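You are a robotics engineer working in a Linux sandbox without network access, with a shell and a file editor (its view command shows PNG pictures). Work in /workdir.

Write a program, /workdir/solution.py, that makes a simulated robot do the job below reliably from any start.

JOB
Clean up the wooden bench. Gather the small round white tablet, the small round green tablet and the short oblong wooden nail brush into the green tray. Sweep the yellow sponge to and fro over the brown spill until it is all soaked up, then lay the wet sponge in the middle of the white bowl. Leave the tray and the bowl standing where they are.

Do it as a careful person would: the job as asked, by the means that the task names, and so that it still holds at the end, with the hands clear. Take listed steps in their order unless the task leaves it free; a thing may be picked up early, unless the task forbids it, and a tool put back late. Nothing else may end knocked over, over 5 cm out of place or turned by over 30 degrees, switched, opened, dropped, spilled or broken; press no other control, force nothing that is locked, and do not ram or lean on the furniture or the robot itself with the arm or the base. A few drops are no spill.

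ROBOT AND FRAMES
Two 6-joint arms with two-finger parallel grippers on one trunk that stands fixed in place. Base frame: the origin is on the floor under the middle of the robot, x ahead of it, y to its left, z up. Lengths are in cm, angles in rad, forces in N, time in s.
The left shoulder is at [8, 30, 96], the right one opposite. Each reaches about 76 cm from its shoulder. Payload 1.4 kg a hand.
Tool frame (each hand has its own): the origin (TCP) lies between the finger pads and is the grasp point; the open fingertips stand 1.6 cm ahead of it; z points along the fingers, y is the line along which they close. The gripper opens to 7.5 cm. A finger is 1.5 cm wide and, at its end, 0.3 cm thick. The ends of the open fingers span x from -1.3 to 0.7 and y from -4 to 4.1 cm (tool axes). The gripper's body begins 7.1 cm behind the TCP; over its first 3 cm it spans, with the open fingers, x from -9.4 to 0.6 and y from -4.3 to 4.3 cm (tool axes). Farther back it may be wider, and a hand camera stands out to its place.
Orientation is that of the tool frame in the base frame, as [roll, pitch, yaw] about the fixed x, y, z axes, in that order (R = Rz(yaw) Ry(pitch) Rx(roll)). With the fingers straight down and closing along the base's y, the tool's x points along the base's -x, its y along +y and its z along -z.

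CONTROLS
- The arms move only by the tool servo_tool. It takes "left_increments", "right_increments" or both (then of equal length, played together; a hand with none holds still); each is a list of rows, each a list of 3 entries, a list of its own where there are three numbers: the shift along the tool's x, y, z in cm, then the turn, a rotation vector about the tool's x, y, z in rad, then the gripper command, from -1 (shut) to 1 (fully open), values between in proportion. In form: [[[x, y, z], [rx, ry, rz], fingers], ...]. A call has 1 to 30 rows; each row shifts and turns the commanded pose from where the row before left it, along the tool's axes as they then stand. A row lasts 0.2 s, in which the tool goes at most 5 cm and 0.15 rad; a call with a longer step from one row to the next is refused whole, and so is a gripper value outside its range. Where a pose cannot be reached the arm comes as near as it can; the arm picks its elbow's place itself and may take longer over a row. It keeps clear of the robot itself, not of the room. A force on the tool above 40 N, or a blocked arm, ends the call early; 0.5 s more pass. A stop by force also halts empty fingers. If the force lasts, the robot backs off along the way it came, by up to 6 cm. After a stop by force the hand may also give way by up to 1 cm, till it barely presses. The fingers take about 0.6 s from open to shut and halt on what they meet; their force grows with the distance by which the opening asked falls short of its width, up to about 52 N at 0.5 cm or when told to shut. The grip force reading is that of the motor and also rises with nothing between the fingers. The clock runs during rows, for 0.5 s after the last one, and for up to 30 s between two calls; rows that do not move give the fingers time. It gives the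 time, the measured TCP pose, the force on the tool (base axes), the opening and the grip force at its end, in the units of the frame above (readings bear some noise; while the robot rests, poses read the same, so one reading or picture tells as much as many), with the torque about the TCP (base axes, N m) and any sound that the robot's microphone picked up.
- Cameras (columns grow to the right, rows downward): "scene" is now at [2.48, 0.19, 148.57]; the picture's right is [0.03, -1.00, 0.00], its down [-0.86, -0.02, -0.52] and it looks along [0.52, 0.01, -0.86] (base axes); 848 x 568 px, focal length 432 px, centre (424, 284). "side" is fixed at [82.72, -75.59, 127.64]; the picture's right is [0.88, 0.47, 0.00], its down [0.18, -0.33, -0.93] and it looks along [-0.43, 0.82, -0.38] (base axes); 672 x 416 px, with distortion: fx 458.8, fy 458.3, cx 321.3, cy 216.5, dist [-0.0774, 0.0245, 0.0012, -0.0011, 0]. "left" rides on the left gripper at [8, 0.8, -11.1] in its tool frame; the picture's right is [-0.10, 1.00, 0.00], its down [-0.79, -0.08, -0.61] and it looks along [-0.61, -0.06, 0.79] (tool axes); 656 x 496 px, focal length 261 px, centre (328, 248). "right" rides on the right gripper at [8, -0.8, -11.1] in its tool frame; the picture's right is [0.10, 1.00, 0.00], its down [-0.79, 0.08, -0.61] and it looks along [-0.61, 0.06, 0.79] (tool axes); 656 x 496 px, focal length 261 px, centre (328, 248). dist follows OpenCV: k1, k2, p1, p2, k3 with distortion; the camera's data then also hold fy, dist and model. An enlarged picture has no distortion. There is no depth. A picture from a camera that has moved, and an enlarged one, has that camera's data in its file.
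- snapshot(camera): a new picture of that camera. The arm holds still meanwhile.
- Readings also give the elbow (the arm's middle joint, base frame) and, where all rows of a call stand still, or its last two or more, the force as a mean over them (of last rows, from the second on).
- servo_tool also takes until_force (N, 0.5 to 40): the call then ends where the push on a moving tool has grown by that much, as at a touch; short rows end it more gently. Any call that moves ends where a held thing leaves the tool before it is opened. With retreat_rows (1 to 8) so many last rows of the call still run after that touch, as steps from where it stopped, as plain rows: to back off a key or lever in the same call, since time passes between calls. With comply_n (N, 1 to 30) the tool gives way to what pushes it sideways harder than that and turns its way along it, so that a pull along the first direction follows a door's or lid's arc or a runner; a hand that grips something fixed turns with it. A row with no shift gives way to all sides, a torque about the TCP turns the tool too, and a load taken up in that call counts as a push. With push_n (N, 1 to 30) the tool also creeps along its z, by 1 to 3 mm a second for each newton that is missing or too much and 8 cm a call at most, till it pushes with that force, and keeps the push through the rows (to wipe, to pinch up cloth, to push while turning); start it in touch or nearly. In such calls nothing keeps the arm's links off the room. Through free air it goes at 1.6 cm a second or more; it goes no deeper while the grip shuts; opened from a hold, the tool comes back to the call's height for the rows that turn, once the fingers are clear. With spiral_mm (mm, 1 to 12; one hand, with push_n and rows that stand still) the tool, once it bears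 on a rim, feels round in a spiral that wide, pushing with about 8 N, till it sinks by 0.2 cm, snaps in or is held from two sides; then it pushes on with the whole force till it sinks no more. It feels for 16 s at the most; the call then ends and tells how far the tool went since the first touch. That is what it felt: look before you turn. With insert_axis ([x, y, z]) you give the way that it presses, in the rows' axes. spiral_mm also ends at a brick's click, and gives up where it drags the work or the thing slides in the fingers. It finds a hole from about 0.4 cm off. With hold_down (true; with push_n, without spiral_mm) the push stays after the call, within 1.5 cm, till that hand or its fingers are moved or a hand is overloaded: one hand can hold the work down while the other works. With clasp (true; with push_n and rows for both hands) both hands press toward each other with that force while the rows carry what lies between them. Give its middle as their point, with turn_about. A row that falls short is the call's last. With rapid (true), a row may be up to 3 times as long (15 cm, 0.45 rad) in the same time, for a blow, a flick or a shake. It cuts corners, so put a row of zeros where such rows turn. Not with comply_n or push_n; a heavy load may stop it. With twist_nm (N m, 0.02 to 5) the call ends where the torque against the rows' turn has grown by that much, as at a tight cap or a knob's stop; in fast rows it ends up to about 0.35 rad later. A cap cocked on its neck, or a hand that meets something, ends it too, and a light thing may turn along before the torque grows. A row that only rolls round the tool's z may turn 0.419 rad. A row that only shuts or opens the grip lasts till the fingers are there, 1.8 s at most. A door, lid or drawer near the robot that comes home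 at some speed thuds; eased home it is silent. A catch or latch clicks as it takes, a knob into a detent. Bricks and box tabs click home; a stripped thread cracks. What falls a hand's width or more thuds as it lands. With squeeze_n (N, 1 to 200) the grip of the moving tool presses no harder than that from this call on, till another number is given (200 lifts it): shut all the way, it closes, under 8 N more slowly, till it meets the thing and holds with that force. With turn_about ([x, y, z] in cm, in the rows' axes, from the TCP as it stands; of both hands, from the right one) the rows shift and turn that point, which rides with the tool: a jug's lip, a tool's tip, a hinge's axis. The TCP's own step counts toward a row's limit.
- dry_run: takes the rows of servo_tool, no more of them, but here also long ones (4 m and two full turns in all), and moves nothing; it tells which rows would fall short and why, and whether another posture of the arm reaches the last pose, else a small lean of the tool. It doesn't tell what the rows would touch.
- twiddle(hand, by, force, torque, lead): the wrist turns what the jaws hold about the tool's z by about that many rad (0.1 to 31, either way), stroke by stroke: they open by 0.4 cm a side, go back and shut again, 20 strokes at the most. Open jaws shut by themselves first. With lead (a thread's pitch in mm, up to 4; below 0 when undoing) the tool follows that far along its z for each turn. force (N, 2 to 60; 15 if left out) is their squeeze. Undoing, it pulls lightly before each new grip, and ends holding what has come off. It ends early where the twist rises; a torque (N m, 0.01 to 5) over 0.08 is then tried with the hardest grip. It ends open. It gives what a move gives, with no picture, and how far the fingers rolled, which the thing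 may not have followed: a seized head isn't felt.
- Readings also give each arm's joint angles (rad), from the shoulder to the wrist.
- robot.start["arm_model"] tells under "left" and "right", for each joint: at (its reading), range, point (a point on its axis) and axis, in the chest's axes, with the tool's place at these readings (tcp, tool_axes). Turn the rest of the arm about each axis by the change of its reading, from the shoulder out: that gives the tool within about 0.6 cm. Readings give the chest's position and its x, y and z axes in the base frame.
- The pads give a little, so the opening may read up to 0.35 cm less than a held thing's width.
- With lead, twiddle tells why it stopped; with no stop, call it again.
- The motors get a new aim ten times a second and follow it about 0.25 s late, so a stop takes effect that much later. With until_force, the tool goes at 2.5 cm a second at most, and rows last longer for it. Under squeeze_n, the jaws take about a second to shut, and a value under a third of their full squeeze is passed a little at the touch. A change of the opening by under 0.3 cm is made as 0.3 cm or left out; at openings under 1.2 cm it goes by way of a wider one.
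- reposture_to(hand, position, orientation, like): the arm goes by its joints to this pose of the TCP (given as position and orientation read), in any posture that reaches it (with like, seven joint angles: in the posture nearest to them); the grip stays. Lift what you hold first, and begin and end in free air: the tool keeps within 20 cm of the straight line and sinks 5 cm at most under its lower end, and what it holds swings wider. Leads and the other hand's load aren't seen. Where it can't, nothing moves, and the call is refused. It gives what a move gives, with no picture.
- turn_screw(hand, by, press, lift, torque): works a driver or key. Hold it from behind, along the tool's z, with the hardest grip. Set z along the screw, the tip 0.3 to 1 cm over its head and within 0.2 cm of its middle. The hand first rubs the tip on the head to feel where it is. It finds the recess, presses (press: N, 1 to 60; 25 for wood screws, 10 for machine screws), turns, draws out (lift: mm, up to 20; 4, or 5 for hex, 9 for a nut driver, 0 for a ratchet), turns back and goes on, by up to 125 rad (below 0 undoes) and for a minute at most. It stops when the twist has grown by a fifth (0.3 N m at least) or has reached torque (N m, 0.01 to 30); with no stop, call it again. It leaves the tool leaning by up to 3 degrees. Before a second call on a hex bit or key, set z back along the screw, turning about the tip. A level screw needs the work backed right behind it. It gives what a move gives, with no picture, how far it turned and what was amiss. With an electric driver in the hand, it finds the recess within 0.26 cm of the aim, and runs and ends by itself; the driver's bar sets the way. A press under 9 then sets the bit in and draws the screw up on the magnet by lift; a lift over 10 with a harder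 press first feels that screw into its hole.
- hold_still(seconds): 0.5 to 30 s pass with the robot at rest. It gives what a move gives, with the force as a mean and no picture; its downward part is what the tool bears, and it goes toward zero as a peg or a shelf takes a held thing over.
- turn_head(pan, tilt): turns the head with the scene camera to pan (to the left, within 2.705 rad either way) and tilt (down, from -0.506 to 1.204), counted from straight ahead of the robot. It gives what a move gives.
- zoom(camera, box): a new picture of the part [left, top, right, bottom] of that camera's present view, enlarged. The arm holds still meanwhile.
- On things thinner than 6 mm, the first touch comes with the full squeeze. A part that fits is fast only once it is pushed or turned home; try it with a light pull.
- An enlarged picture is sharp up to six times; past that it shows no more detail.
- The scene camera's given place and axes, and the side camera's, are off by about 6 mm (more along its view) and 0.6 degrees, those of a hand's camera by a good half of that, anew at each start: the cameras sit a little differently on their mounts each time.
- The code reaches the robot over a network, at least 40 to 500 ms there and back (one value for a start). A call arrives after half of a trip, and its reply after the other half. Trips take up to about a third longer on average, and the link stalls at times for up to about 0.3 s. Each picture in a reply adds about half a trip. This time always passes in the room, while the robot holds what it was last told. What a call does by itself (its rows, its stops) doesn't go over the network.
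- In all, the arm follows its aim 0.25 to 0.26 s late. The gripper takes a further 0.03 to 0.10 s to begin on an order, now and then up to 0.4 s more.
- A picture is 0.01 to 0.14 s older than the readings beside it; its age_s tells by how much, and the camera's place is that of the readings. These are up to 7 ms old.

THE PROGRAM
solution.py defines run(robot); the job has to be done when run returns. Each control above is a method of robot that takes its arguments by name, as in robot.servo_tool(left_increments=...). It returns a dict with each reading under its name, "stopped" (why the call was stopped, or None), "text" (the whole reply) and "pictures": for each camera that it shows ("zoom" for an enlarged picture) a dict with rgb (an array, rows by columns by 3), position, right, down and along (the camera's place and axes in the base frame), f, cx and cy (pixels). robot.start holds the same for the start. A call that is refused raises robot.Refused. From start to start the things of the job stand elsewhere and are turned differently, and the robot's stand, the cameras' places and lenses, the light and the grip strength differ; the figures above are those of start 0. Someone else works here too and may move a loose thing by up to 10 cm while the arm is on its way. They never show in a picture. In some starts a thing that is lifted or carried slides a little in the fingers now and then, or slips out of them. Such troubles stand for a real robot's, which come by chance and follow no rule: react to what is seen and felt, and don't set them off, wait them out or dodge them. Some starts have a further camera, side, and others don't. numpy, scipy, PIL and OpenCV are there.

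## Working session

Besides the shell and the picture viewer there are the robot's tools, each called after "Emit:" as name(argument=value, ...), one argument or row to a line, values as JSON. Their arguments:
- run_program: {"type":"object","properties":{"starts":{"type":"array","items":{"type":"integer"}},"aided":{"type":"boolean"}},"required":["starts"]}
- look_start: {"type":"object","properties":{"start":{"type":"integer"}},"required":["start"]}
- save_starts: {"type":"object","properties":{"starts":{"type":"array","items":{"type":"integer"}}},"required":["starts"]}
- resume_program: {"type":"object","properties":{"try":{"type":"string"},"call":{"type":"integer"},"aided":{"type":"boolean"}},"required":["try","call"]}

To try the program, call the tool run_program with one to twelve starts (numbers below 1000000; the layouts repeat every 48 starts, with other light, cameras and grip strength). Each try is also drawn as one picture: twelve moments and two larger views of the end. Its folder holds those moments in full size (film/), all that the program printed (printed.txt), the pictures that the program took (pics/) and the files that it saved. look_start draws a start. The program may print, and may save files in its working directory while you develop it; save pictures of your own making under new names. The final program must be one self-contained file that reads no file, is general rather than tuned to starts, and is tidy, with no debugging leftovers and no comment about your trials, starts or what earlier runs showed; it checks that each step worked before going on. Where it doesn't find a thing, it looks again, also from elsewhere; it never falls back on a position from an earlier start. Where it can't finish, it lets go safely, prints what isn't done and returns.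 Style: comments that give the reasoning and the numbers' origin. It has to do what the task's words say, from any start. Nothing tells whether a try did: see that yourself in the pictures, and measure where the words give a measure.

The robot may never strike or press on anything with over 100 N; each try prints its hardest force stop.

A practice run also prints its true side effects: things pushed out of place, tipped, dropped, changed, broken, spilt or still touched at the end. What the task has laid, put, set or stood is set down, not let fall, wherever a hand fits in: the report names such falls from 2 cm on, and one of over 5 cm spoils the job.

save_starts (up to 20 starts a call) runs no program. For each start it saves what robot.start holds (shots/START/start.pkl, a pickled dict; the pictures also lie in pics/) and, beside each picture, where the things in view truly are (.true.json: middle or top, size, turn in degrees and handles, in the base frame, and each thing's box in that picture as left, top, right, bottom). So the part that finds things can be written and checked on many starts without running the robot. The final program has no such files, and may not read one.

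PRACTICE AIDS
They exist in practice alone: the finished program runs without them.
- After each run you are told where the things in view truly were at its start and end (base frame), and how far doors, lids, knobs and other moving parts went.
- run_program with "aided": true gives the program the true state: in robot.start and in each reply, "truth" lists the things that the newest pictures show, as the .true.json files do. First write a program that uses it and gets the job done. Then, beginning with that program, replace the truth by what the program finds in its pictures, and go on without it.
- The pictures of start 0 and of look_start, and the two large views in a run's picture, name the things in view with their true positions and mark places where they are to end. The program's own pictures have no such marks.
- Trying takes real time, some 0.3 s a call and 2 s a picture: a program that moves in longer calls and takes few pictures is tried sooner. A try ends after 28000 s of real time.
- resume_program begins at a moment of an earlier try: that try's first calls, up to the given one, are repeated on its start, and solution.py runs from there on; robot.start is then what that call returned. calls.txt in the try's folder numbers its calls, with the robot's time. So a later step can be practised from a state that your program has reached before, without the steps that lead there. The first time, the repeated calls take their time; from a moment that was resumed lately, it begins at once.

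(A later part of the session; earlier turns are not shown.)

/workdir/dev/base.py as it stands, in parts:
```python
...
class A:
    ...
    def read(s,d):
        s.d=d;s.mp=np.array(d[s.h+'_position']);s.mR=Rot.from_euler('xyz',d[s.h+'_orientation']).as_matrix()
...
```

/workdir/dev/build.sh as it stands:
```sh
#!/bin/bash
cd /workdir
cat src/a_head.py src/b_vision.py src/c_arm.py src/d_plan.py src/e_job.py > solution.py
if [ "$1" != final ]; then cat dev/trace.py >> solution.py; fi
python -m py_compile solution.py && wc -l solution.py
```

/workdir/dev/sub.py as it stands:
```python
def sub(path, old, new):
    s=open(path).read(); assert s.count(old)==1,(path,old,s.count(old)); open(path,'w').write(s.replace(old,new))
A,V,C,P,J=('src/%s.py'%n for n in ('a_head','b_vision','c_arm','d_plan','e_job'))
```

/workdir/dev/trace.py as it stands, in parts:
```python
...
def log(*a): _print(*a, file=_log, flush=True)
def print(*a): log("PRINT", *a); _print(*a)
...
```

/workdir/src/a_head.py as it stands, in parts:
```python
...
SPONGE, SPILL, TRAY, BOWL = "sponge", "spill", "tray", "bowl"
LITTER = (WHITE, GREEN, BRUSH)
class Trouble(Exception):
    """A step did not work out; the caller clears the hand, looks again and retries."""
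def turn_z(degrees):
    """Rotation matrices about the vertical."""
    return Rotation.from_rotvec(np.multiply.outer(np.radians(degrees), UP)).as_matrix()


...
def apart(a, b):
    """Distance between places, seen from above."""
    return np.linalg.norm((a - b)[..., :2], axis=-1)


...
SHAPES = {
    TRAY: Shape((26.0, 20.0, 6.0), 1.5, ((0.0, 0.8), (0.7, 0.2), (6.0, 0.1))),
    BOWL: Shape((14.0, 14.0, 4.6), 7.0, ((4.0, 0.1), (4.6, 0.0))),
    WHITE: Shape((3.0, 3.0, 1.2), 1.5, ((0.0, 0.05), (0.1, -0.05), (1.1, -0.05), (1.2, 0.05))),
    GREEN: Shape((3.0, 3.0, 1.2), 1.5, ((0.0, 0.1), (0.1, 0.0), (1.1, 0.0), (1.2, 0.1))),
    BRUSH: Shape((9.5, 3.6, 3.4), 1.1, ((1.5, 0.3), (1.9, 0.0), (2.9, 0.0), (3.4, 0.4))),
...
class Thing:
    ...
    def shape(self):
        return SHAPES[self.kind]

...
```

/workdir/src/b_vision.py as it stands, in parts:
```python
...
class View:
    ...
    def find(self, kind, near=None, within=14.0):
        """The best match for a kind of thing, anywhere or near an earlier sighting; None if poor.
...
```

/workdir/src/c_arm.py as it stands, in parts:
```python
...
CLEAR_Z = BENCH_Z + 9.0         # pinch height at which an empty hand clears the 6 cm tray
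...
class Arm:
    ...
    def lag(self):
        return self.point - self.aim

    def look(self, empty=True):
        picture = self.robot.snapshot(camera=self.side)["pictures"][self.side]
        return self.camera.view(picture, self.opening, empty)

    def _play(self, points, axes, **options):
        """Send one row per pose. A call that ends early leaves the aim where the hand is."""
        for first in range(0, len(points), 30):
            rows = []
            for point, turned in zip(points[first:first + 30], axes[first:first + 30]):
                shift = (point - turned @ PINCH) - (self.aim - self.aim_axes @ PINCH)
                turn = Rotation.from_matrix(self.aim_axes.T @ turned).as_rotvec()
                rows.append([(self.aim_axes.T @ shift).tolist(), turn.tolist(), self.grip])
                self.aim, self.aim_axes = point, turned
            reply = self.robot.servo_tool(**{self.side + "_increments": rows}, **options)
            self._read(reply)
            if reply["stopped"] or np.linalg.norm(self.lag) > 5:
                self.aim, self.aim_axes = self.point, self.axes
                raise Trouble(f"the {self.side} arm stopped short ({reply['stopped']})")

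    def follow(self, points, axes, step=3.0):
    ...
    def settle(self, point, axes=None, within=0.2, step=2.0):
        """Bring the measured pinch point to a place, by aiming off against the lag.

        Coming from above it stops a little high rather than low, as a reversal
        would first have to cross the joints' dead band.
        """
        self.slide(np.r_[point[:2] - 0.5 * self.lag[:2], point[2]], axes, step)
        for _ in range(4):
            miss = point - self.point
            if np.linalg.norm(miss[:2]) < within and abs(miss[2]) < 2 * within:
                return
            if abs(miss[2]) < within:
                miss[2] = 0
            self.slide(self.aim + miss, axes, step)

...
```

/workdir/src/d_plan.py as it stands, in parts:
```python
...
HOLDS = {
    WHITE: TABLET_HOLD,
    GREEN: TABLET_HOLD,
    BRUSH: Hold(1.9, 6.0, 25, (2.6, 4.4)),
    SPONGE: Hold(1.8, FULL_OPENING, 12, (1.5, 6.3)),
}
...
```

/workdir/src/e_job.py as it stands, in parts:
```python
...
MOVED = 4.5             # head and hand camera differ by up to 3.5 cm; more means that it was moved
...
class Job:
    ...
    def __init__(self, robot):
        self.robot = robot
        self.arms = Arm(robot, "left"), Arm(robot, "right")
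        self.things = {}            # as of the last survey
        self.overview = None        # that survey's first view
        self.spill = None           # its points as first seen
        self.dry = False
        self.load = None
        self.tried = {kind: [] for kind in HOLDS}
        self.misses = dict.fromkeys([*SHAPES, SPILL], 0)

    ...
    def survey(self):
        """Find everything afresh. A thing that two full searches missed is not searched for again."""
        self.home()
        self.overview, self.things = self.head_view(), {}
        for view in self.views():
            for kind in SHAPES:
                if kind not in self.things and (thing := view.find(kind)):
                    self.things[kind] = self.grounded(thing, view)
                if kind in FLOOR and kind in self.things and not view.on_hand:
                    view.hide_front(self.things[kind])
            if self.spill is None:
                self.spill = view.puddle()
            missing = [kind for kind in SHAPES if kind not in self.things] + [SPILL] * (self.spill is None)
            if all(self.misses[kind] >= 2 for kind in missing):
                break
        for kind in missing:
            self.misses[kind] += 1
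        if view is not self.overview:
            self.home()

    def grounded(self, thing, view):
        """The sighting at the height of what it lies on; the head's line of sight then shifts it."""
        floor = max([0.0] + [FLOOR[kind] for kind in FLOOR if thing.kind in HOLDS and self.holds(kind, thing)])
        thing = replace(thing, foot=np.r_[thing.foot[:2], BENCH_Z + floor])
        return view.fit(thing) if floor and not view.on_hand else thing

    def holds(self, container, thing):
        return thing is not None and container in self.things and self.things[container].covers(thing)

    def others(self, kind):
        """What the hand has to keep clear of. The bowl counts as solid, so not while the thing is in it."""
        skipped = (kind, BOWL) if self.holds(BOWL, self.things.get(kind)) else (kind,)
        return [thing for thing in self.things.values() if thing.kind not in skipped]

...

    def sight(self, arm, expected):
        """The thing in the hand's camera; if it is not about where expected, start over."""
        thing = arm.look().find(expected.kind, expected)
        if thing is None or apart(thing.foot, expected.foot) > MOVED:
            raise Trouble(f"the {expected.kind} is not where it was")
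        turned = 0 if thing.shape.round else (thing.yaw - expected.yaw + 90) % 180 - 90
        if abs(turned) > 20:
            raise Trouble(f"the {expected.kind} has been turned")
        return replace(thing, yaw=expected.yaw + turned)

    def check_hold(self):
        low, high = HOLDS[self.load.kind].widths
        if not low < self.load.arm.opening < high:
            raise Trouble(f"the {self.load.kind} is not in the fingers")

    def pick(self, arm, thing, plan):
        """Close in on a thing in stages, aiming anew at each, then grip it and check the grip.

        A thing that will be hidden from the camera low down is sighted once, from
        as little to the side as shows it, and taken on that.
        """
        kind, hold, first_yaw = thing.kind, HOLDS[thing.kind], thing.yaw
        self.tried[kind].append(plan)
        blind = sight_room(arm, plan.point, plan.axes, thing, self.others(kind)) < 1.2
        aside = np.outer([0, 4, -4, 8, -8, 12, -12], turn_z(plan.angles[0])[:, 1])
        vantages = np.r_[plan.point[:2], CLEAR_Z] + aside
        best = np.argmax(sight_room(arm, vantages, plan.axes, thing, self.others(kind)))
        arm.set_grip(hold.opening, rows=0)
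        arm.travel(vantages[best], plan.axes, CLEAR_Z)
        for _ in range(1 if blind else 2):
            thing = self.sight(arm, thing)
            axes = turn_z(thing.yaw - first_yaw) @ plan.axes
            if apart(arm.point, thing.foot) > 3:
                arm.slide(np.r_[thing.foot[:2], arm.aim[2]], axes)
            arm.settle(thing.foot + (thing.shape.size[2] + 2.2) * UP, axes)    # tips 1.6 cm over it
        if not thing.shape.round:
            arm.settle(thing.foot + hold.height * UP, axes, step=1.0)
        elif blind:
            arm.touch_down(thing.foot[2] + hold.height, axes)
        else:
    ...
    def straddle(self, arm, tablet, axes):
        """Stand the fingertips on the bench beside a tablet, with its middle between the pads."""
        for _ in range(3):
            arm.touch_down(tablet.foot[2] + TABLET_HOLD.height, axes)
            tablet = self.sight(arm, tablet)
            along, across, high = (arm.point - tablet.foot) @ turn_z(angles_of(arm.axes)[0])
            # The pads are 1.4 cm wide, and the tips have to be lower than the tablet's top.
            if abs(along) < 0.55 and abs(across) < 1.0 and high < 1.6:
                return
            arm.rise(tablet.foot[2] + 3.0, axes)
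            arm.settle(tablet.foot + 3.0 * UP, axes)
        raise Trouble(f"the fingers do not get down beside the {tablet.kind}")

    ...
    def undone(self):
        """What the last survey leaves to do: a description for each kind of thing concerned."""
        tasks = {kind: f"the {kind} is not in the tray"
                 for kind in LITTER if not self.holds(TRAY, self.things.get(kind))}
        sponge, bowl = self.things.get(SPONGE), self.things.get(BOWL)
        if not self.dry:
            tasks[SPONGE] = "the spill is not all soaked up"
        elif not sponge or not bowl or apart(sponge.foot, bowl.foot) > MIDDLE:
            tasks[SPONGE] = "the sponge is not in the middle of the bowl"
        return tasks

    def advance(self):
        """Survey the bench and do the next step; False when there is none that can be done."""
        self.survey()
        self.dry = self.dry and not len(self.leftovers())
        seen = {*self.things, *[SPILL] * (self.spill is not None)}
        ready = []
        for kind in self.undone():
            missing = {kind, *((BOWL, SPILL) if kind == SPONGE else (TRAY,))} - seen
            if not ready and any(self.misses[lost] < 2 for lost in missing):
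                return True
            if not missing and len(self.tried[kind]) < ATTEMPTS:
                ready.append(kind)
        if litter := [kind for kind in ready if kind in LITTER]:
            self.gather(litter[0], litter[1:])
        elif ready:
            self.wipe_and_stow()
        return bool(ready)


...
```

```bash
cd /workdir && python - <<'E'
import sys; sys.path.insert(0,'dev')
from sub import *
sub(C,'''            miss = point - self.point
            if np.linalg.norm(miss[:2]) < within and abs(miss[2]) < 2 * within:
''','''            miss = point - self.point
            if self.lag[2] > 1.8:       # friction alone holds the hand up by 1.2 cm at most
                raise Trouble(f"something is under the {self.side} hand")
            if np.linalg.norm(miss[:2]) < within and abs(miss[2]) < 2 * within:
''')
sub(C,'''            if reply["stopped"] or np.linalg.norm(self.lag) > 5:
                self.aim, self.aim_axes = self.point, self.axes
                raise Trouble(f"the {self.side} arm stopped short ({reply['stopped']})")
''','''            if reply["stopped"]:
                self.aim, self.aim_axes = self.point, self.axes
            if reply["stopped"] or np.linalg.norm(self.lag) > 5:
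                raise Trouble(f"the {self.side} arm stopped short ({reply['stopped'] or 'held back'})")
''') if False else None
s=open(J).read()
a=s.index('    def sight(self'); b=s.index('    def check_hold(')
s=s[:a]+'''    def sight(self, view, expected):
        """The thing in a hand's view; if it is not about where expected, start over."""
        thing = view.find(expected.kind, expected)
        if thing is None or apart(thing.foot, expected.foot) > MOVED:
            raise Trouble(f"the {expected.kind} is not where it was")
        turned = 0 if thing.shape.round else (thing.yaw - expected.yaw + 90) % 180 - 90
        if abs(turned) > 20:
            raise Trouble(f"the {expected.kind} has been turned")
        return replace(thing, yaw=expected.yaw + turned)

    def check_neighbours(self, view, thing):
        """Start over if a loose thing has been moved near; up to 2 cm is the cameras' own difference."""
        shift = thing.foot - self.things[thing.kind].foot
        for other in self.others(thing.kind):
            seen = other.kind in HOLDS and other.kind not in self.gathered and view.find(other.kind, other)
            if seen and apart(seen.foot, thing.foot) < 12 and apart(seen.foot - shift, other.foot) > 3:
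                raise Trouble(f"the {other.kind} has been moved")

'''+s[b:]
open(J,'w').write(s)
sub(J,'''        aside = np.outer([0, 4, -4, 8, -8, 12, -12], turn_z(plan.angles[0])[:, 1])
        vantages = np.r_[plan.point[:2], CLEAR_Z] + aside
''','''        vantages = np.r_[plan.point[:2], CLEAR_Z] + np.outer([0, -4, 4, -8, 8, -12], [0, arm.outward, 0])
''')
sub(J,'''        for _ in range(1 if blind else 2):
            thing = self.sight(arm, thing)
''','''        for stage in range(1 if blind else 2):
            view = arm.look()
            thing = self.sight(view, thing)
            if stage == 0:
                self.check_neighbours(view, thing)
''')
sub(J,'tablet = self.sight(arm, tablet)','tablet = self.sight(arm.look(), tablet)')
sub(J,'''        self.dry = False
        self.load = None
''','''        self.dry = False
        self.gathered = set()       # litter that was in the tray when last seen
        self.load = None
''')
sub(J,'''        """Find everything afresh. A thing that two full searches missed is not searched for again."""''',
'''        """Find everything afresh.

        Not searched for are things that two full searches have missed, and those
        last seen in the tray, where one may well hide another.
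        """''')
sub(J,'''            missing = [kind for kind in SHAPES if kind not in self.things] + [SPILL] * (self.spill is None)
            if all(self.misses[kind] >= 2 for kind in missing):
                break
        for kind in missing:
            self.misses[kind] += 1
''','''            if all(self.misses[kind] >= 2 for kind in self.missing() - self.gathered):
                break
        for kind in self.missing():
            self.misses[kind] += 1
        if TRAY in self.things:
            self.gathered = {kind for kind in LITTER if self.holds(TRAY, self.things.get(kind))} \\
                | self.gathered & self.missing()
''')
sub(J,'''    def grounded(self''','''    def missing(self):
        return {*SHAPES, *[SPILL] * (self.spill is None)} - {*self.things}

    def grounded(self''')
sub(J,'''        tasks = {kind: f"the {kind} is not in the tray"
                 for kind in LITTER if not self.holds(TRAY, self.things.get(kind))}
''','''        tasks = {kind: f"the {kind} is not in the tray" for kind in LITTER if kind not in self.gathered}
''')
sub(J,'''        seen = {*self.things, *[SPILL] * (self.spill is not None)}
''','')
sub(J,'(TRAY,))} - seen','(TRAY,))} & self.missing()')
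E
dev/build.sh; grep -B7 -A12 "PRINT" runs/010_start57/log.txt | cut -c1-170; grep -B6 "PRINT" runs/007_start4/log.txt runs/009_start10/log.txt -h | cut -c1-170
```

```text
1193 solution.py
  find nail brush hand -> nail [49.57  3.87 86.33] yaw 154 m 0.82
    settle [49.57  3.87 91.93] axes[-26.  12.   0.] -> None at [49.63  3.82 92.  ] lag [0.09 0.16 0.42] ang [-27.  15.  -1.] w 5.98 t 96
  find nail brush hand -> nail [49.38  3.77 86.3 ] yaw 154 m 0.84
    settle [49.38  3.77 91.9 ] axes[-26.  12.  -0.] -> None at [49.39  3.73 92.13] lag [-0.01  0.18 -0.48] ang [-26.  15.  -0.] w 5.98 t 98
    settle [49.38  3.77 88.2 ] axes[-26.  12.  -0.] -> None at [49.43  3.75 88.56] lag [0.04 0.07 0.35] ang [-26.  13.  -0.] w 5.98 t 100
    set_grip 0 -> None at [49.34  3.75 87.86] lag [-0.05  0.07 -0.34] ang [-26.  12.   0.] w 3.55 t 103
carry plan[54.97 26.06 88.47] [ 0.   15.   -0.21] cost 0.20
PRINT Starting over, as the left arm stopped short (stopped in row 5 (left hand): the held thing left the tool; the commanded pose is now the measured one).
let_go
    set_grip 7.50 -> None at [49.31  4.02 95.41] lag [-0.03  0.06 -0.64] ang [-25.  18.  -1.] w 7.49 t 108
    rise 95.00 -> None at [49.31  4.02 95.41] lag [-0.03  0.06 -0.64] ang [-25.  18.  -1.] w 7.49 t 108
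    rise 95.00 -> None at [ 17.87 -51.79  96.96] lag [-0.13  0.21 -0.04] ang [-60.   0.  -0.] w 7.49 t 108
    rise 95.00 -> None at [49.31  4.02 95.41] lag [-0.03  0.06 -0.64] ang [-25.  18.  -1.] w 7.49 t 108
    travel [18. 52. 97.] axes[60. -0.  0.] 95.00 -> None at [18.04 51.97 96.88] lag [ 0.04 -0.03 -0.12] ang [60. -1.  0.] w 7.49 t 112
survey -> None 
   tray[54.64 26.65 86.  ] yaw 87 m 0.82
   bowl[ 45.86 -35.45  86.  ] yaw -0 m 0.67
   white[53.93 32.1  86.4 ] yaw 1 m 0.91
   green[54.31 20.11 86.4 ] yaw 1 m 0.90
   nail [49.09  4.63 86.  ] yaw 155 m 0.76
    settle [45.22 19.76 91.87] axes[-87.  -0.   0.] -> None at [45.18 19.86 91.57] lag [-0.03 -0.18  0.23] ang [-86.   0.  -0.] w 5.98 t 97
  find nail brush hand -> nail [45.33 20.06 86.2 ] yaw 93 m 0.62
    settle [45.33 20.06 91.8 ] axes[-87.  -0.   0.] -> None at [45.44 20.08 91.98] lag [-0.12 -0.05  0.18] ang [-87.   0.   0.] w 5.98 t 100
    settle [45.33 20.06 88.1 ] axes[-87.  -0.   0.] -> None at [45.38 20.03 88.08] lag [ 0.14 -0.04  0.59] ang [-87.   1.   1.] w 5.98 t 103
    set_grip 0 -> None at [45.33 20.05 87.99] lag [ 0.09 -0.02  0.5 ] ang [-87.   0.   1.] w 3.56 t 106
carry plan[48.26 43.99 88.34] [-15.     0.     0.72] cost 0.11 crowd 0.00
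PRINT Starting over, as the left arm stopped short (stopped in row 5 (left hand): the held thing left the tool; the commanded pose is now the measured one).
--
  find nail brush hand -> nail [41.03  7.16 86.37] yaw 84 m 0.76
    settle [41.03  7.16 91.97] axes[-96.  -0.   0.] -> None at [41.21  7.15 91.96] lag [ 0.16  0.14 -0.01] ang [-96.   0.   0.] w 5.96 t 111
    settle [41.03  7.16 88.27] axes[-96.  -0.   0.] -> None at [41.08  7.07 88.36] lag [ 0.14 -0.01  0.09] ang [-96.   0.   0.] w 5.96 t 112
    set_grip 0 -> None at [41.05  7.14 88.29] lag [0.11 0.05 0.02] ang [-96.   0.   0.] w 3.58 t 116
carry plan[49.04 37.41 88.32] [-15.     0.     0.21] cost 0.09
    rise 96.40 -> None at [41.28  7.04 96.22] lag [ 0.33 -0.05 -0.98] ang [-96.   1.   2.] w 3.58 t 118
PRINT Starting over, as the left arm stopped short (stopped in row 7 (left hand): the held thing left the tool; the commanded pose is now the measured one).
--
    settle [ 57.13 -19.87  93.36] axes[10. 22.  0.] -> None at [ 57.02 -19.8   93.32] lag [-0.23  0.1  -0.05] ang [10. 23.  0.] w 7.50 t 183
  find sponge hand -> spong[ 57.   -19.81  87.59] yaw 10 m 0.86
    settle [ 57.   -19.81  93.19] axes[10. 22.  0.] -> None at [ 56.91 -19.75  93.07] lag [-0.21  0.1  -0.11] ang [10. 22.  0.] w 7.50 t 185
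    settle [ 57.   -19.81  89.39] axes[10. 22.  0.] -> None at [ 57.05 -19.71  89.72] lag [-0.22  0.07 -0.79] ang [10. 22.  0.] w 7.50 t 188
    set_grip 0 -> None at [ 57.21 -19.88  90.59] lag [-0.06 -0.1   0.08] ang [10. 23.  0.] w 1.84 t 195
wipe array(1554, 3) 0.80
PRINT Starting over, as the right arm stopped short (stopped in row 2 (right hand): the held thing left the tool; the commanded pose is now the measured one).
```

```bash
cd /workdir && cat > dev/o2.py <<'E'
import re,glob,numpy as np
def vec(s,k=0): return np.array([float(x) for x in re.findall(r'\[([^\]]*)\]',s)[k].split()])
def at(s): return vec(s[s.index(' at '):])
for r in sorted(glob.glob('runs/00[789]_*')+glob.glob('runs/01*')):
    L=open(r+'/log.txt').read().split('\n')
    i=next(i for i,l in enumerate(L) if l.startswith('pick right spong'))
    f=[vec(l)[2] for l in L[i:i+9] if 'find sponge' in l]; j=next(j for j in range(i,len(L)) if L[j].startswith('    set_grip 0 '))
    td=next((l for l in L[j:j+7] if 'touch_down' in l),None)
    print(r[5:].ljust(12),'fit z %.1f %.1f'%tuple(f[:2]),'before %.1f after %.1f'%(at(L[j-1])[2],at(L[j])[2]),'w',L[j].split(' w ')[1][:4],'touch %.1f'%at(td)[2] if td else '')
E
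python dev/o2.py
```

```text
007_start13  fit z 86.7 86.6 before 88.4 after 89.1 w 3.27 touch 88.5
007_start2   fit z 87.2 86.4 before 88.3 after 88.5 w 3.28 touch 88.5
007_start3   fit z 87.0 86.8 before 88.3 after 88.6 w 3.78 touch 88.9
007_start4   fit z 87.0 86.8 before 88.8 after 89.1 w 2.99 touch 89.3
007_start5   fit z 87.3 87.1 before 88.7 after 89.6 w 2.91 touch 89.7
007_start6   fit z 87.4 87.2 before 88.8 after 89.2 w 3.48 touch 89.1
007_start8   fit z 87.0 86.9 before 88.6 after 88.7 w 3.65 touch 88.8
007_start9   fit z 86.5 85.7 before 87.2 after 87.3 w 3.74 touch 88.3
008_start13  fit z 86.7 86.7 before 88.1 after 88.5 w 3.76 touch 88.2
008_start15  fit z 87.0 86.8 before 88.2 after 88.6 w 3.66 touch 88.3
008_start2   fit z 87.3 86.4 before 88.0 after 88.0 w 3.48 touch 88.2
009_start10  fit z 87.8 87.6 before 89.7 after 90.6 w 1.84 
009_start11  fit z 86.8 86.7 before 88.1 after 88.4 w 3.80 touch 88.3
009_start12  fit z 86.9 86.8 before 88.4 after 88.3 w 3.92 touch 88.4
009_start14  fit z 86.6 86.4 before 88.4 after 88.5 w 3.24 touch 89.1
009_start16  fit z 86.9 86.8 before 88.4 after 88.4 w 3.74 touch 88.8
009_start17  fit z 87.2 87.2 before 88.7 after 89.2 w 3.52 touch 88.9
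009_start18  fit z 87.5 87.2 before 88.8 after 89.7 w 2.99 touch 89.4
009_start19  fit z 86.5 86.1 before 87.8 after 87.7 w 3.66 touch 88.4
010_start48  fit z 87.0 86.9 before 88.6 after 88.5 w 3.75 touch 88.4
010_start50  fit z 87.0 86.3 before 87.9 after 87.8 w 3.88 touch 88.0
010_start51  fit z 87.0 86.8 before 88.6 after 88.9 w 3.33 touch 88.9
010_start52  fit z 86.9 86.8 before 88.6 after 88.4 w 3.94 touch 88.5
010_start53  fit z 87.4 87.2 before 88.7 after 88.9 w 3.77 touch 88.7
010_start54  fit z 87.3 87.3 before 88.7 after 89.3 w 3.50 touch 88.8
010_start55  fit z 87.0 86.9 before 88.3 after 88.7 w 3.60 touch 88.5
010_start56  fit z 87.0 86.9 before 88.5 after 88.8 w 3.47 touch 88.9
010_start57  fit z 86.5 85.5 before 87.6 after 87.5 w 3.55 touch 88.0
010_start58  fit z 87.8 87.7 before 89.3 after 90.0 w 3.08 touch 89.9
010_start61  fit z 86.8 86.7 before 88.2 after 89.1 w 2.99 touch 89.0
010_start65  fit z 87.3 87.1 before 88.8 after 89.5 w 3.07 touch 89.6
```

```bash
cd /workdir && ls && ls runs && cat dev/build.sh && cat src/a_head.py src/b_vision.py
```

```text
__pycache__
dev
pics
runs
shots
solution.py
src
start0
002_start0
003_start0
004_start3
005_start13
005_start15
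005_start17
005_start18
005_start2
005_start7
005_start9
006_start0
006_start7
007_start13
007_start2
007_start3
007_start4
007_start5
007_start6
007_start8
007_start9
008_start13
008_start15
008_start2
009_start10
009_start11
009_start12
009_start14
009_start16
009_start17
009_start18
009_start19
010_start48
010_start50
010_start51
010_start52
010_start53
010_start54
010_start55
010_start56
010_start57
010_start58
010_start61
010_start65
#!/bin/bash
cd /workdir
cat src/a_head.py src/b_vision.py src/c_arm.py src/d_plan.py src/e_job.py > solution.py
if [ "$1" != final ]; then cat dev/trace.py >> solution.py; fi
python -m py_compile solution.py && wc -l solution.py
"""Clean up the bench: tablets and nail brush into the tray, wipe the spill, sponge into the bowl.

The head camera finds the things to about a centimetre. The arms' readings are
off by millimetres and several degrees, so each grasp is aimed with the hand's
own camera, close up and relative to the fingertips. Heights are settled by
touch. Lengths are in cm, in the base frame unless said otherwise.
"""
from contextlib import suppress
from dataclasses import dataclass, replace

import cv2
import numpy as np
from scipy import ndimage
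from scipy.spatial.transform import Rotation

BENCH_Z = 86.0                  # height of the bench top
FULL_OPENING = 7.5
PINCH = np.array([0.0, 0.0, 1.0])   # tool frame: between the pads, 0.6 short of the fingertips
UP = np.array([0.0, 0.0, 1.0])

WHITE, GREEN, BRUSH = "white tablet", "green tablet", "nail brush"
SPONGE, SPILL, TRAY, BOWL = "sponge", "spill", "tray", "bowl"
LITTER = (WHITE, GREEN, BRUSH)


class Trouble(Exception):
    """A step did not work out; the caller clears the hand, looks again and retries."""


def turn_z(degrees):
    """Rotation matrices about the vertical."""
    return Rotation.from_rotvec(np.multiply.outer(np.radians(degrees), UP)).as_matrix()


def grid(*axes):
    """All combinations of the given values, one per row."""
    return np.stack(np.meshgrid(*axes, indexing="ij"), -1).reshape(-1, len(axes))


def apart(a, b):
    """Distance between places, seen from above."""
    return np.linalg.norm((a - b)[..., :2], axis=-1)


def ramp(x, zero, one):
    """0 at `zero`, 1 at `one`, linear between and clipped beyond."""
    return np.clip((x - zero) / (one - zero), 0.0, 1.0)


# ---------------------------------------------------------------- the things

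RING = turn_z(np.arange(5, 360, 10))[:, :2, 0]      # directions all round, anticlockwise


@dataclass(frozen=True)
class Shape:
    """A body whose plan is a rounded rectangle."""
    size: tuple         # length, width, height
    corner: float       # corner radius in plan
    layers: tuple       # (height, inset) up the part that has the thing's colour

    @property
    def round(self):
        return self.size[0] == self.size[1]

    @property
    def hull(self):
        core = np.sign(RING) * (np.array(self.size[:2]) / 2 - self.corner)
        return np.vstack([np.c_[core + RING * (self.corner - inset), np.full(len(RING), height)]
                          for height, inset in self.layers])


# The things' measures. White blooms by half a millimetre in the pictures, the brush's wooden
# back starts above its bristles, and of the bowl only the rim is white from outside.
SHAPES = {
    TRAY: Shape((26.0, 20.0, 6.0), 1.5, ((0.0, 0.8), (0.7, 0.2), (6.0, 0.1))),
    BOWL: Shape((14.0, 14.0, 4.6), 7.0, ((4.0, 0.1), (4.6, 0.0))),
    WHITE: Shape((3.0, 3.0, 1.2), 1.5, ((0.0, 0.05), (0.1, -0.05), (1.1, -0.05), (1.2, 0.05))),
    GREEN: Shape((3.0, 3.0, 1.2), 1.5, ((0.0, 0.1), (0.1, 0.0), (1.1, 0.0), (1.2, 0.1))),
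    BRUSH: Shape((9.5, 3.6, 3.4), 1.1, ((1.5, 0.3), (1.9, 0.0), (2.9, 0.0), (3.4, 0.4))),
    SPONGE: Shape((9.5, 6.0, 3.4), 0.6, ((0.0, 0.4), (0.4, 0.0), (3.0, 0.0), (3.4, 0.4))),
}
# How high a thing lies in each container; the sponge's corners rest on the bowl's slope.
FLOOR = {TRAY: 0.4, BOWL: 1.1}


@dataclass(frozen=True)
class Thing:
    kind: str
    foot: np.ndarray    # middle of its underside
    yaw: float = 0.0    # of its long side, degrees
    match: float = 1.0  # how well its outline agreed with the picture, 0 to 1

    @property
    def shape(self):
        return SHAPES[self.kind]

    def hull(self):
        return self.foot + self.shape.hull @ turn_z(self.yaw).T

    def local(self, points):
        return (points - self.foot) @ turn_z(self.yaw)

    def beyond(self, points):
        """How far points lie outside the thing's plan (negative inside)."""
        size, corner = self.shape.size, self.shape.corner
        q = np.abs(self.local(points)[..., :2]) - (np.array(size[:2]) / 2 - corner)
        return np.linalg.norm(np.maximum(q, 0), axis=-1) + np.minimum(q.max(-1), 0) - corner

    def distance(self, points):
        """From points to the thing; of the tray only the walls count."""
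        aside = self.beyond(points)
        if self.kind == TRAY:
            aside = np.abs(aside + FLOOR[TRAY] / 2) - FLOOR[TRAY] / 2      # walls as thick as the floor
        above = points[..., 2] - self.foot[2] - self.shape.size[2]
        return (np.hypot(np.maximum(aside, 0), np.maximum(above, 0))
                + np.minimum(np.maximum(aside, above), 0))

    def covers(self, other):
        """Whether the other thing's middle lies within this one's rim."""
        return bool(self.beyond(other.foot) < -0.5)


# -------------------------------------------------------------------- seeing

# Tints are (log R/G, log G/B) less the bench's own in the same picture, which
# takes out both shading and the camera's colour cast. Each entry gives the tint and
# the distance to the nearest other tint that is likely to lie next to it.
TINTS = {
    WHITE: ((-0.18, -0.27), 0.32),
    BOWL: ((-0.19, -0.30), 0.34),
    GREEN: ((-0.42, -0.03), 0.36),
    TRAY: ((-0.70, 0.17), 0.55),
    SPONGE: ((-0.04, 0.50), 0.50),
}
WOOD = np.array([0.21, 0.30])               # the bench's usual tint
WORK_AREA = np.array([[26.0, -66.0], [80.0, 66.0]])     # what the hands can reach, and a little more
# The edge strength all round that a sighting needs. Chance outlines score up to 0.6 for a
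# small white disc and under 0.4 for the larger shapes; the brush and the bowl contrast least.
NEEDED = {WHITE: 0.7, GREEN: 0.65, BRUSH: 0.5, SPONGE: 0.5, TRAY: 0.45, BOWL: 0.42}


def sample(image, pixels):
    """Values at a two-dimensional array of pixels; NaN beyond the picture."""
    pixels = np.clip(pixels, -9, 1e4).astype(np.float32)
    return cv2.remap(image.astype(np.float32), pixels, None, cv2.INTER_LINEAR, borderValue=np.nan)


class View:
    """A picture together with its camera."""

    def __init__(self, picture, on_hand=False):
        self.place = np.array(picture["position"], float)
        self.axes = np.array([picture[name] for name in ("right", "down", "along")], float)
        self.f, self.centre = picture["f"], np.array([picture["cx"], picture["cy"]]) - 0.5
        self.on_hand = on_hand
        rgb = np.log(cv2.GaussianBlur(np.float32(picture["rgb"]), (0, 0), 0.8) + 4)
        colour = np.dstack([rgb[..., 0] - rgb[..., 1], rgb[..., 1] - rgb[..., 2], rgb.mean(-1)])
        # The bench is the commonest wood-like colour; close in on it from the usual tint.
        pixels = colour[::4, ::4].reshape(-1, 3)
        bench = np.r_[WOOD, np.median(pixels[:, 2])]
        for spread in (0.15, 0.1, 0.06, 0.04):
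            alike = (np.abs(pixels[:, :2] - bench[:2]).max(1) < spread) & (pixels[:, 2] > 4)
            if alike.sum() > 200:
                bench = np.median(pixels[alike], 0)
        self.red, self.yellow, self.light = np.moveaxis(colour - bench, -1, 0)
        self.hidden = np.zeros(self.red.shape, np.uint8)

    def project(self, points):
        seen = (points - self.place) @ self.axes.T
        return self.centre + self.f * seen[..., :2] / np.maximum(seen[..., 2:], 0.01)

    def hide(self, hull):
        """Mark what lies behind a convex body as unseen."""
        corners = cv2.convexHull(np.int32(np.clip(self.project(hull), -5000, 5000)))
        cv2.fillConvexPoly(self.hidden, corners, 1)
        cv2.polylines(self.hidden, [corners], True, 1, 5)

    def hide_front(self, container):
        """Mark what lies behind a container's near wall as unseen."""
        rim = container.hull()[-len(RING):]
        for a, b in zip(rim, np.roll(rim, 1, 0)):
            if np.cross(b - a, self.place - a)[2] > 0:
                self.hide(np.vstack([a, b, [a, b] - container.shape.size[2] * UP]))

    def tinted(self, tint, rival):
        return ramp(np.hypot(self.red - tint[0], self.yellow - tint[1]), 0.75 * rival, 0.25 * rival)

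    def tray_pixels(self):
        """The tray's silhouette with all that lies in it: the hull of the largest green patch."""
        patches, _ = cv2.findContours(np.uint8(self.tinted(*TINTS[TRAY]) > 0.7), cv2.RETR_EXTERNAL,
                                      cv2.CHAIN_APPROX_SIMPLE)
        mask = np.zeros_like(self.hidden)
        if patches:
            cv2.fillConvexPoly(mask, cv2.convexHull(max(patches, key=cv2.contourArea)), 1)
        return cv2.erode(mask, np.ones((5, 5), np.uint8))

    def likeness(self, kind):
        """How much each pixel looks like that kind of thing, 0 to 1; NaN where hidden."""
        if kind == BRUSH:
            # Wood on wood: a shade warmer than the bench, which shadow also warms a little.
            warmth = self.red + 0.5 * self.yellow + 0.04 * self.light
            like = ramp(warmth, 0.02, 0.075) * ramp(warmth, 0.26, 0.18) * ramp(self.red, -0.02, 0.015)
            like = np.where(self.tray_pixels(), self.tinted((0.02, 0.12), 0.45), like)
        elif kind == SPILL:
            # Even a drop is redder by 0.2; the damp mark that wiping leaves, by only 0.05.
            like = ramp(self.red, 0.08, 0.18) * ramp(self.yellow, 0.05, 0.15) * ramp(self.light, 0, -0.3)
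        else:
            like = self.tinted(*TINTS[kind])
        if kind == WHITE:       # the black fingers and the grey floor have the same tint, but are darker
            like = like * ramp(self.light, -1.0, -0.6)
        if kind == BOWL:        # likewise; and what lies in the bowl belongs to its silhouette
            like = np.maximum(like * ramp(self.light, -0.6, 0.3), 0.7 * self.tinted(*TINTS[SPONGE]))
        return np.where(self.hidden, np.nan, like)

    def from_above(self, image, area, height, pitch):
        """Resample onto a level grid over an area: the grid's points, and the values there."""
        xs, ys = (np.arange(low, high, pitch) for low, high in area.T)
        points = grid(xs, ys, [height]).reshape(len(xs), len(ys), 3)
        return points, sample(image, self.project(points))

    def outline(self, hull, count=72):
        """Points of a convex body, evenly spaced on its silhouette, and the outward pixel normals."""
        pixels = self.project(hull)
        order = cv2.convexHull(np.float32(pixels), returnPoints=False)[:, 0]
        order = np.r_[order, order[0]]
        along = np.r_[0, np.cumsum(np.linalg.norm(np.diff(pixels[order], axis=0), axis=1))]
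        at = np.linspace(0, along[-1], count, endpoint=False)
        points = np.stack([np.interp(at, along, values) for values in hull[order].T], -1)
        tangents = self.project(np.roll(points, -1, 0)) - self.project(np.roll(points, 1, 0))
        return points, tangents[:, ::-1] * [1, -1] / (np.linalg.norm(tangents, axis=1)[:, None] + 1e-9)

    def align(self, hulls, likeness, slack, bands):
        """Shift and turn rigid bodies until their outlines lie on the edges in a likeness map.

        Each round looks across the outline, within a narrower band (cm), for the
        step from like to unlike, and solves for the pose by weighted least
        squares. Returns shift and turn (six numbers) and the edge strength found.
        """
        middle, pose = np.vstack(hulls).mean(0), np.zeros(6)
        for band in bands:
            turn = Rotation.from_rotvec(pose[3:]).as_matrix()
            moved = [middle + pose[:3] + (hull - middle) @ turn.T for hull in hulls]
            points, normals = map(np.vstack, zip(*map(self.outline, moved)))
            pixels, depth = self.project(points), (points - self.place) @ self.axes[2]
            if depth.min() < 2:
                return pose, 0.0
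            reach = max(band * self.f / depth.mean(), 1.5)
            blur = max(reach / 3, 1.5)
            across = np.arange(-reach - 2 * blur, reach + 2 * blur, blur / 4)
            profile = sample(likeness, pixels[:, None] + across[:, None] * normals[:, None])
            # A Gaussian's slope, four samples wide, answers a full step with 1 / (4 sqrt(2 pi)).
            step = -10 * ndimage.gaussian_filter1d(profile, 4, axis=1, order=1, mode="nearest", truncate=2.5)
            step, across = step[:, np.abs(across) <= reach], across[np.abs(across) <= reach]
            seen = ~np.isnan(step[:, len(across) // 2])
            step = np.nan_to_num(step).clip(0, 1)
            peaks = (step * (1 - 0.3 * (across / reach) ** 2)) ** 8 + 1e-12
            best = across[peaks.argmax(1)]
            peaks *= np.abs(across - best[:, None]) < blur
            miss, strength = peaks @ across / peaks.sum(1), step.max(1) * seen
            # Pixels of outward travel for each cm of shift and each radian of turn.
            aside = ((pixels - self.centre) * normals).sum(1)
            gain = np.c_[self.f * normals, -aside] @ self.axes / depth[:, None]
            gain = np.c_[gain, np.cross(points - middle - pose[:3], gain)]
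            change = np.zeros(6)
            for _ in range(4):
                # Neighbours share their errors, so a point counts as good to only two blurs.
                weight = (strength / (2 * blur)) ** 2 / (1 + ((miss - gain @ change) / blur) ** 2)
                change = np.linalg.solve((gain.T * weight) @ gain + np.diag(slack**-2.0),
                                         (gain.T * weight) @ miss - pose / slack**2)
            pose = pose + change
        return pose, strength.sum() / max(seen.sum(), 0.5 * len(seen))

    def fit(self, guess, likeness=None):
        """The thing as this picture shows it, starting from a guess within a centimetre or two.

        To a hand's camera the bench is tilted and raised as the arm's readings are
        off, and that is the frame to aim in. To the head's, it is where it should be.
        """
        likeness = self.likeness(guess.kind) if likeness is None else likeness
        tilt = 0.06 if self.on_hand else 0.01
        pose, match = self.align([guess.hull()], likeness, np.array([5, 5, 1, tilt, tilt, 0.5]),
                                 (1.2, 1.0, 0.7, 0.5, 0.3, 0.2, 0.15))
        foot = guess.foot + pose[:3]
        if not self.on_hand:
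            sight = foot + guess.shape.size[2] / 2 * UP - self.place
            foot = foot - sight * pose[2] / sight[2]
        return Thing(guess.kind, foot, guess.yaw + np.degrees(pose[5]), match)

    def find(self, kind, near=None, within=14.0):
        """The best match for a kind of thing, anywhere or near an earlier sighting; None if poor.

        Candidates are the places where, seen from above, the thing's plan is
        filled with its colour and a border around the plan is not.
        """
        shape, likeness, pitch = SHAPES[kind], self.likeness(kind), 0.3
        border, floor = 0.3 * shape.size[1], BENCH_Z if near is None else near.foot[2]
        half = np.hypot(*shape.size[:2]) / 2 + border
        area = WORK_AREA if near is None else near.foot[:2] + np.outer([-1, 1], [within + half] * 2)
        height = np.mean([shape.layers[0][0], shape.size[2], shape.size[2]])
        points, plan = self.from_above(likeness, area, floor + height, pitch)
        span = np.arange(-int(half / pitch), int(half / pitch) + 1) * pitch
        layers = np.dstack([np.nan_to_num(plan), ~np.isnan(plan)])

        def mean(region):
            total, seen = np.moveaxis(cv2.filter2D(layers, -1, region / region.sum()), -1, 0)
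            return total / np.maximum(seen, 0.4)

        yaws, scores = [0] if shape.round else np.arange(0, 180, 15), []
        for yaw in yaws:
            beyond = Thing(kind, np.zeros(3), yaw).beyond(grid(span, span, [0])).reshape(len(span), -1)
            scores.append(mean(beyond < 0) - mean((beyond > 0.2) & (beyond < 0.2 + border)))
        score, turned = np.max(scores, 0), np.argmax(scores, 0)
        if near is not None:
            score[apart(points, near.foot) > within] = 0
        peaks = np.argwhere((score > 0.15) & (score == ndimage.maximum_filter(score, 9)))
        guesses = [Thing(kind, points[i, j] - height * UP, yaws[turned[i, j]])
                   for i, j in sorted(peaks, key=lambda peak: -score[tuple(peak)])[:5]]
        fits = [self.fit(guess, likeness) for guess in guesses + ([near] if near else [])]
        return max((fit for fit in fits if fit.match > NEEDED[kind]), key=lambda fit: fit.match, default=None)

    def puddle(self):
        """The points of the largest patch of liquid, or None; no other brown thing covers 8 cm2."""
        points, wet = self.from_above(self.likeness(SPILL), WORK_AREA, BENCH_Z, 0.2)
        labels, count = ndimage.label(ndimage.binary_opening(wet > 0.5, np.ones((2, 2))))
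        largest = max((points[labels == label + 1] for label in range(count)), key=len, default=[])
        return largest if len(largest) * 0.2**2 > 8 else None

    def drops(self, area):
        """The points of all liquid in an area, down to faint drops 2 mm across."""
        points, wet = self.from_above(self.likeness(SPILL), area, BENCH_Z, 0.1)
        return points[ndimage.binary_opening(wet > 0.15, np.ones((2, 2)))]

    def bare_spots(self, room):
        """Places, 2 cm apart, with that much bare and dry bench top all round."""
        points, bare = self.from_above(self.tinted((0, 0), 0.25), WORK_AREA, BENCH_Z, 0.5)
        clear = 0.5 * ndimage.distance_transform_edt(np.pad(bare > 0.5, 1))[1:-1, 1:-1]
        return points[::4, ::4][clear[::4, ::4] > room]


class HandCamera:
    """A hand's camera, with the error of its mount read off the fingertips in its own pictures."""

    # A finger's corners in the tool frame, y counted outward from its pad: the end, then the rest.
    END = np.array([(0.65, 0, 1.55), (0.65, 0.25, 1.55), (-0.7, 0, 1.5), (0.65, 0.7, -1.4), (-1.6, 0, 0)])
    FINGER = np.vstack([END, [(0.65, 2.3, -5.4), (0.65, 2.3, -7), (-5, 0, -4.5), (-5, 2, -8)]])
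    BODY = grid([0.65, -9], [-4.3, 4.3], [-6.5, -11]) - PINCH

    def __init__(self, picture, point, axes, opening):
        view = View(picture)
        self.offset, self.turn = (view.place - point) @ axes, view.axes @ axes
        self.error, self.match = np.zeros(3), 0.35      # the clearest fit so far; a poorer one is chance
        self.view(picture, opening, True)

    def view(self, picture, opening, empty):
        """The view with the hand masked out; an empty hand also refines the calibration."""
        view = View(picture, on_hand=True)
        axes = view.axes.T @ self.turn
        point = view.place - axes @ self.offset

        def both(corners):
            return [point + ((corners + [0, opening / 2, 0]) * [1, side, 1] - PINCH) @ axes.T
                    for side in (-1, 1)]

        if empty:
            around = cv2.GaussianBlur(ndimage.maximum_filter(view.light, 17), (0, 0), 5)
            darkness, slack = -2 * np.exp(view.light - around), np.array([1.0] * 3 + [1e-3] * 3)
            # The tips are thin, so the fit is begun from several places within the mount's error.
            for start in grid([-0.4, 0, 0.4], [-0.6, 0, 0.6]) @ view.axes[:2]:
                pose, match = view.align([end + start for end in both(self.END)], darkness, slack,
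                                         (0.5, 0.5, 0.4, 0.3, 0.2, 0.15))
                if match > self.match:
                    self.match, self.error = match, (start + pose[:3]) @ axes
        view.place = view.place - axes @ self.error
        for hull in both(self.FINGER) + [point + self.BODY @ axes.T]:
            view.hide(hull)
        return view
```

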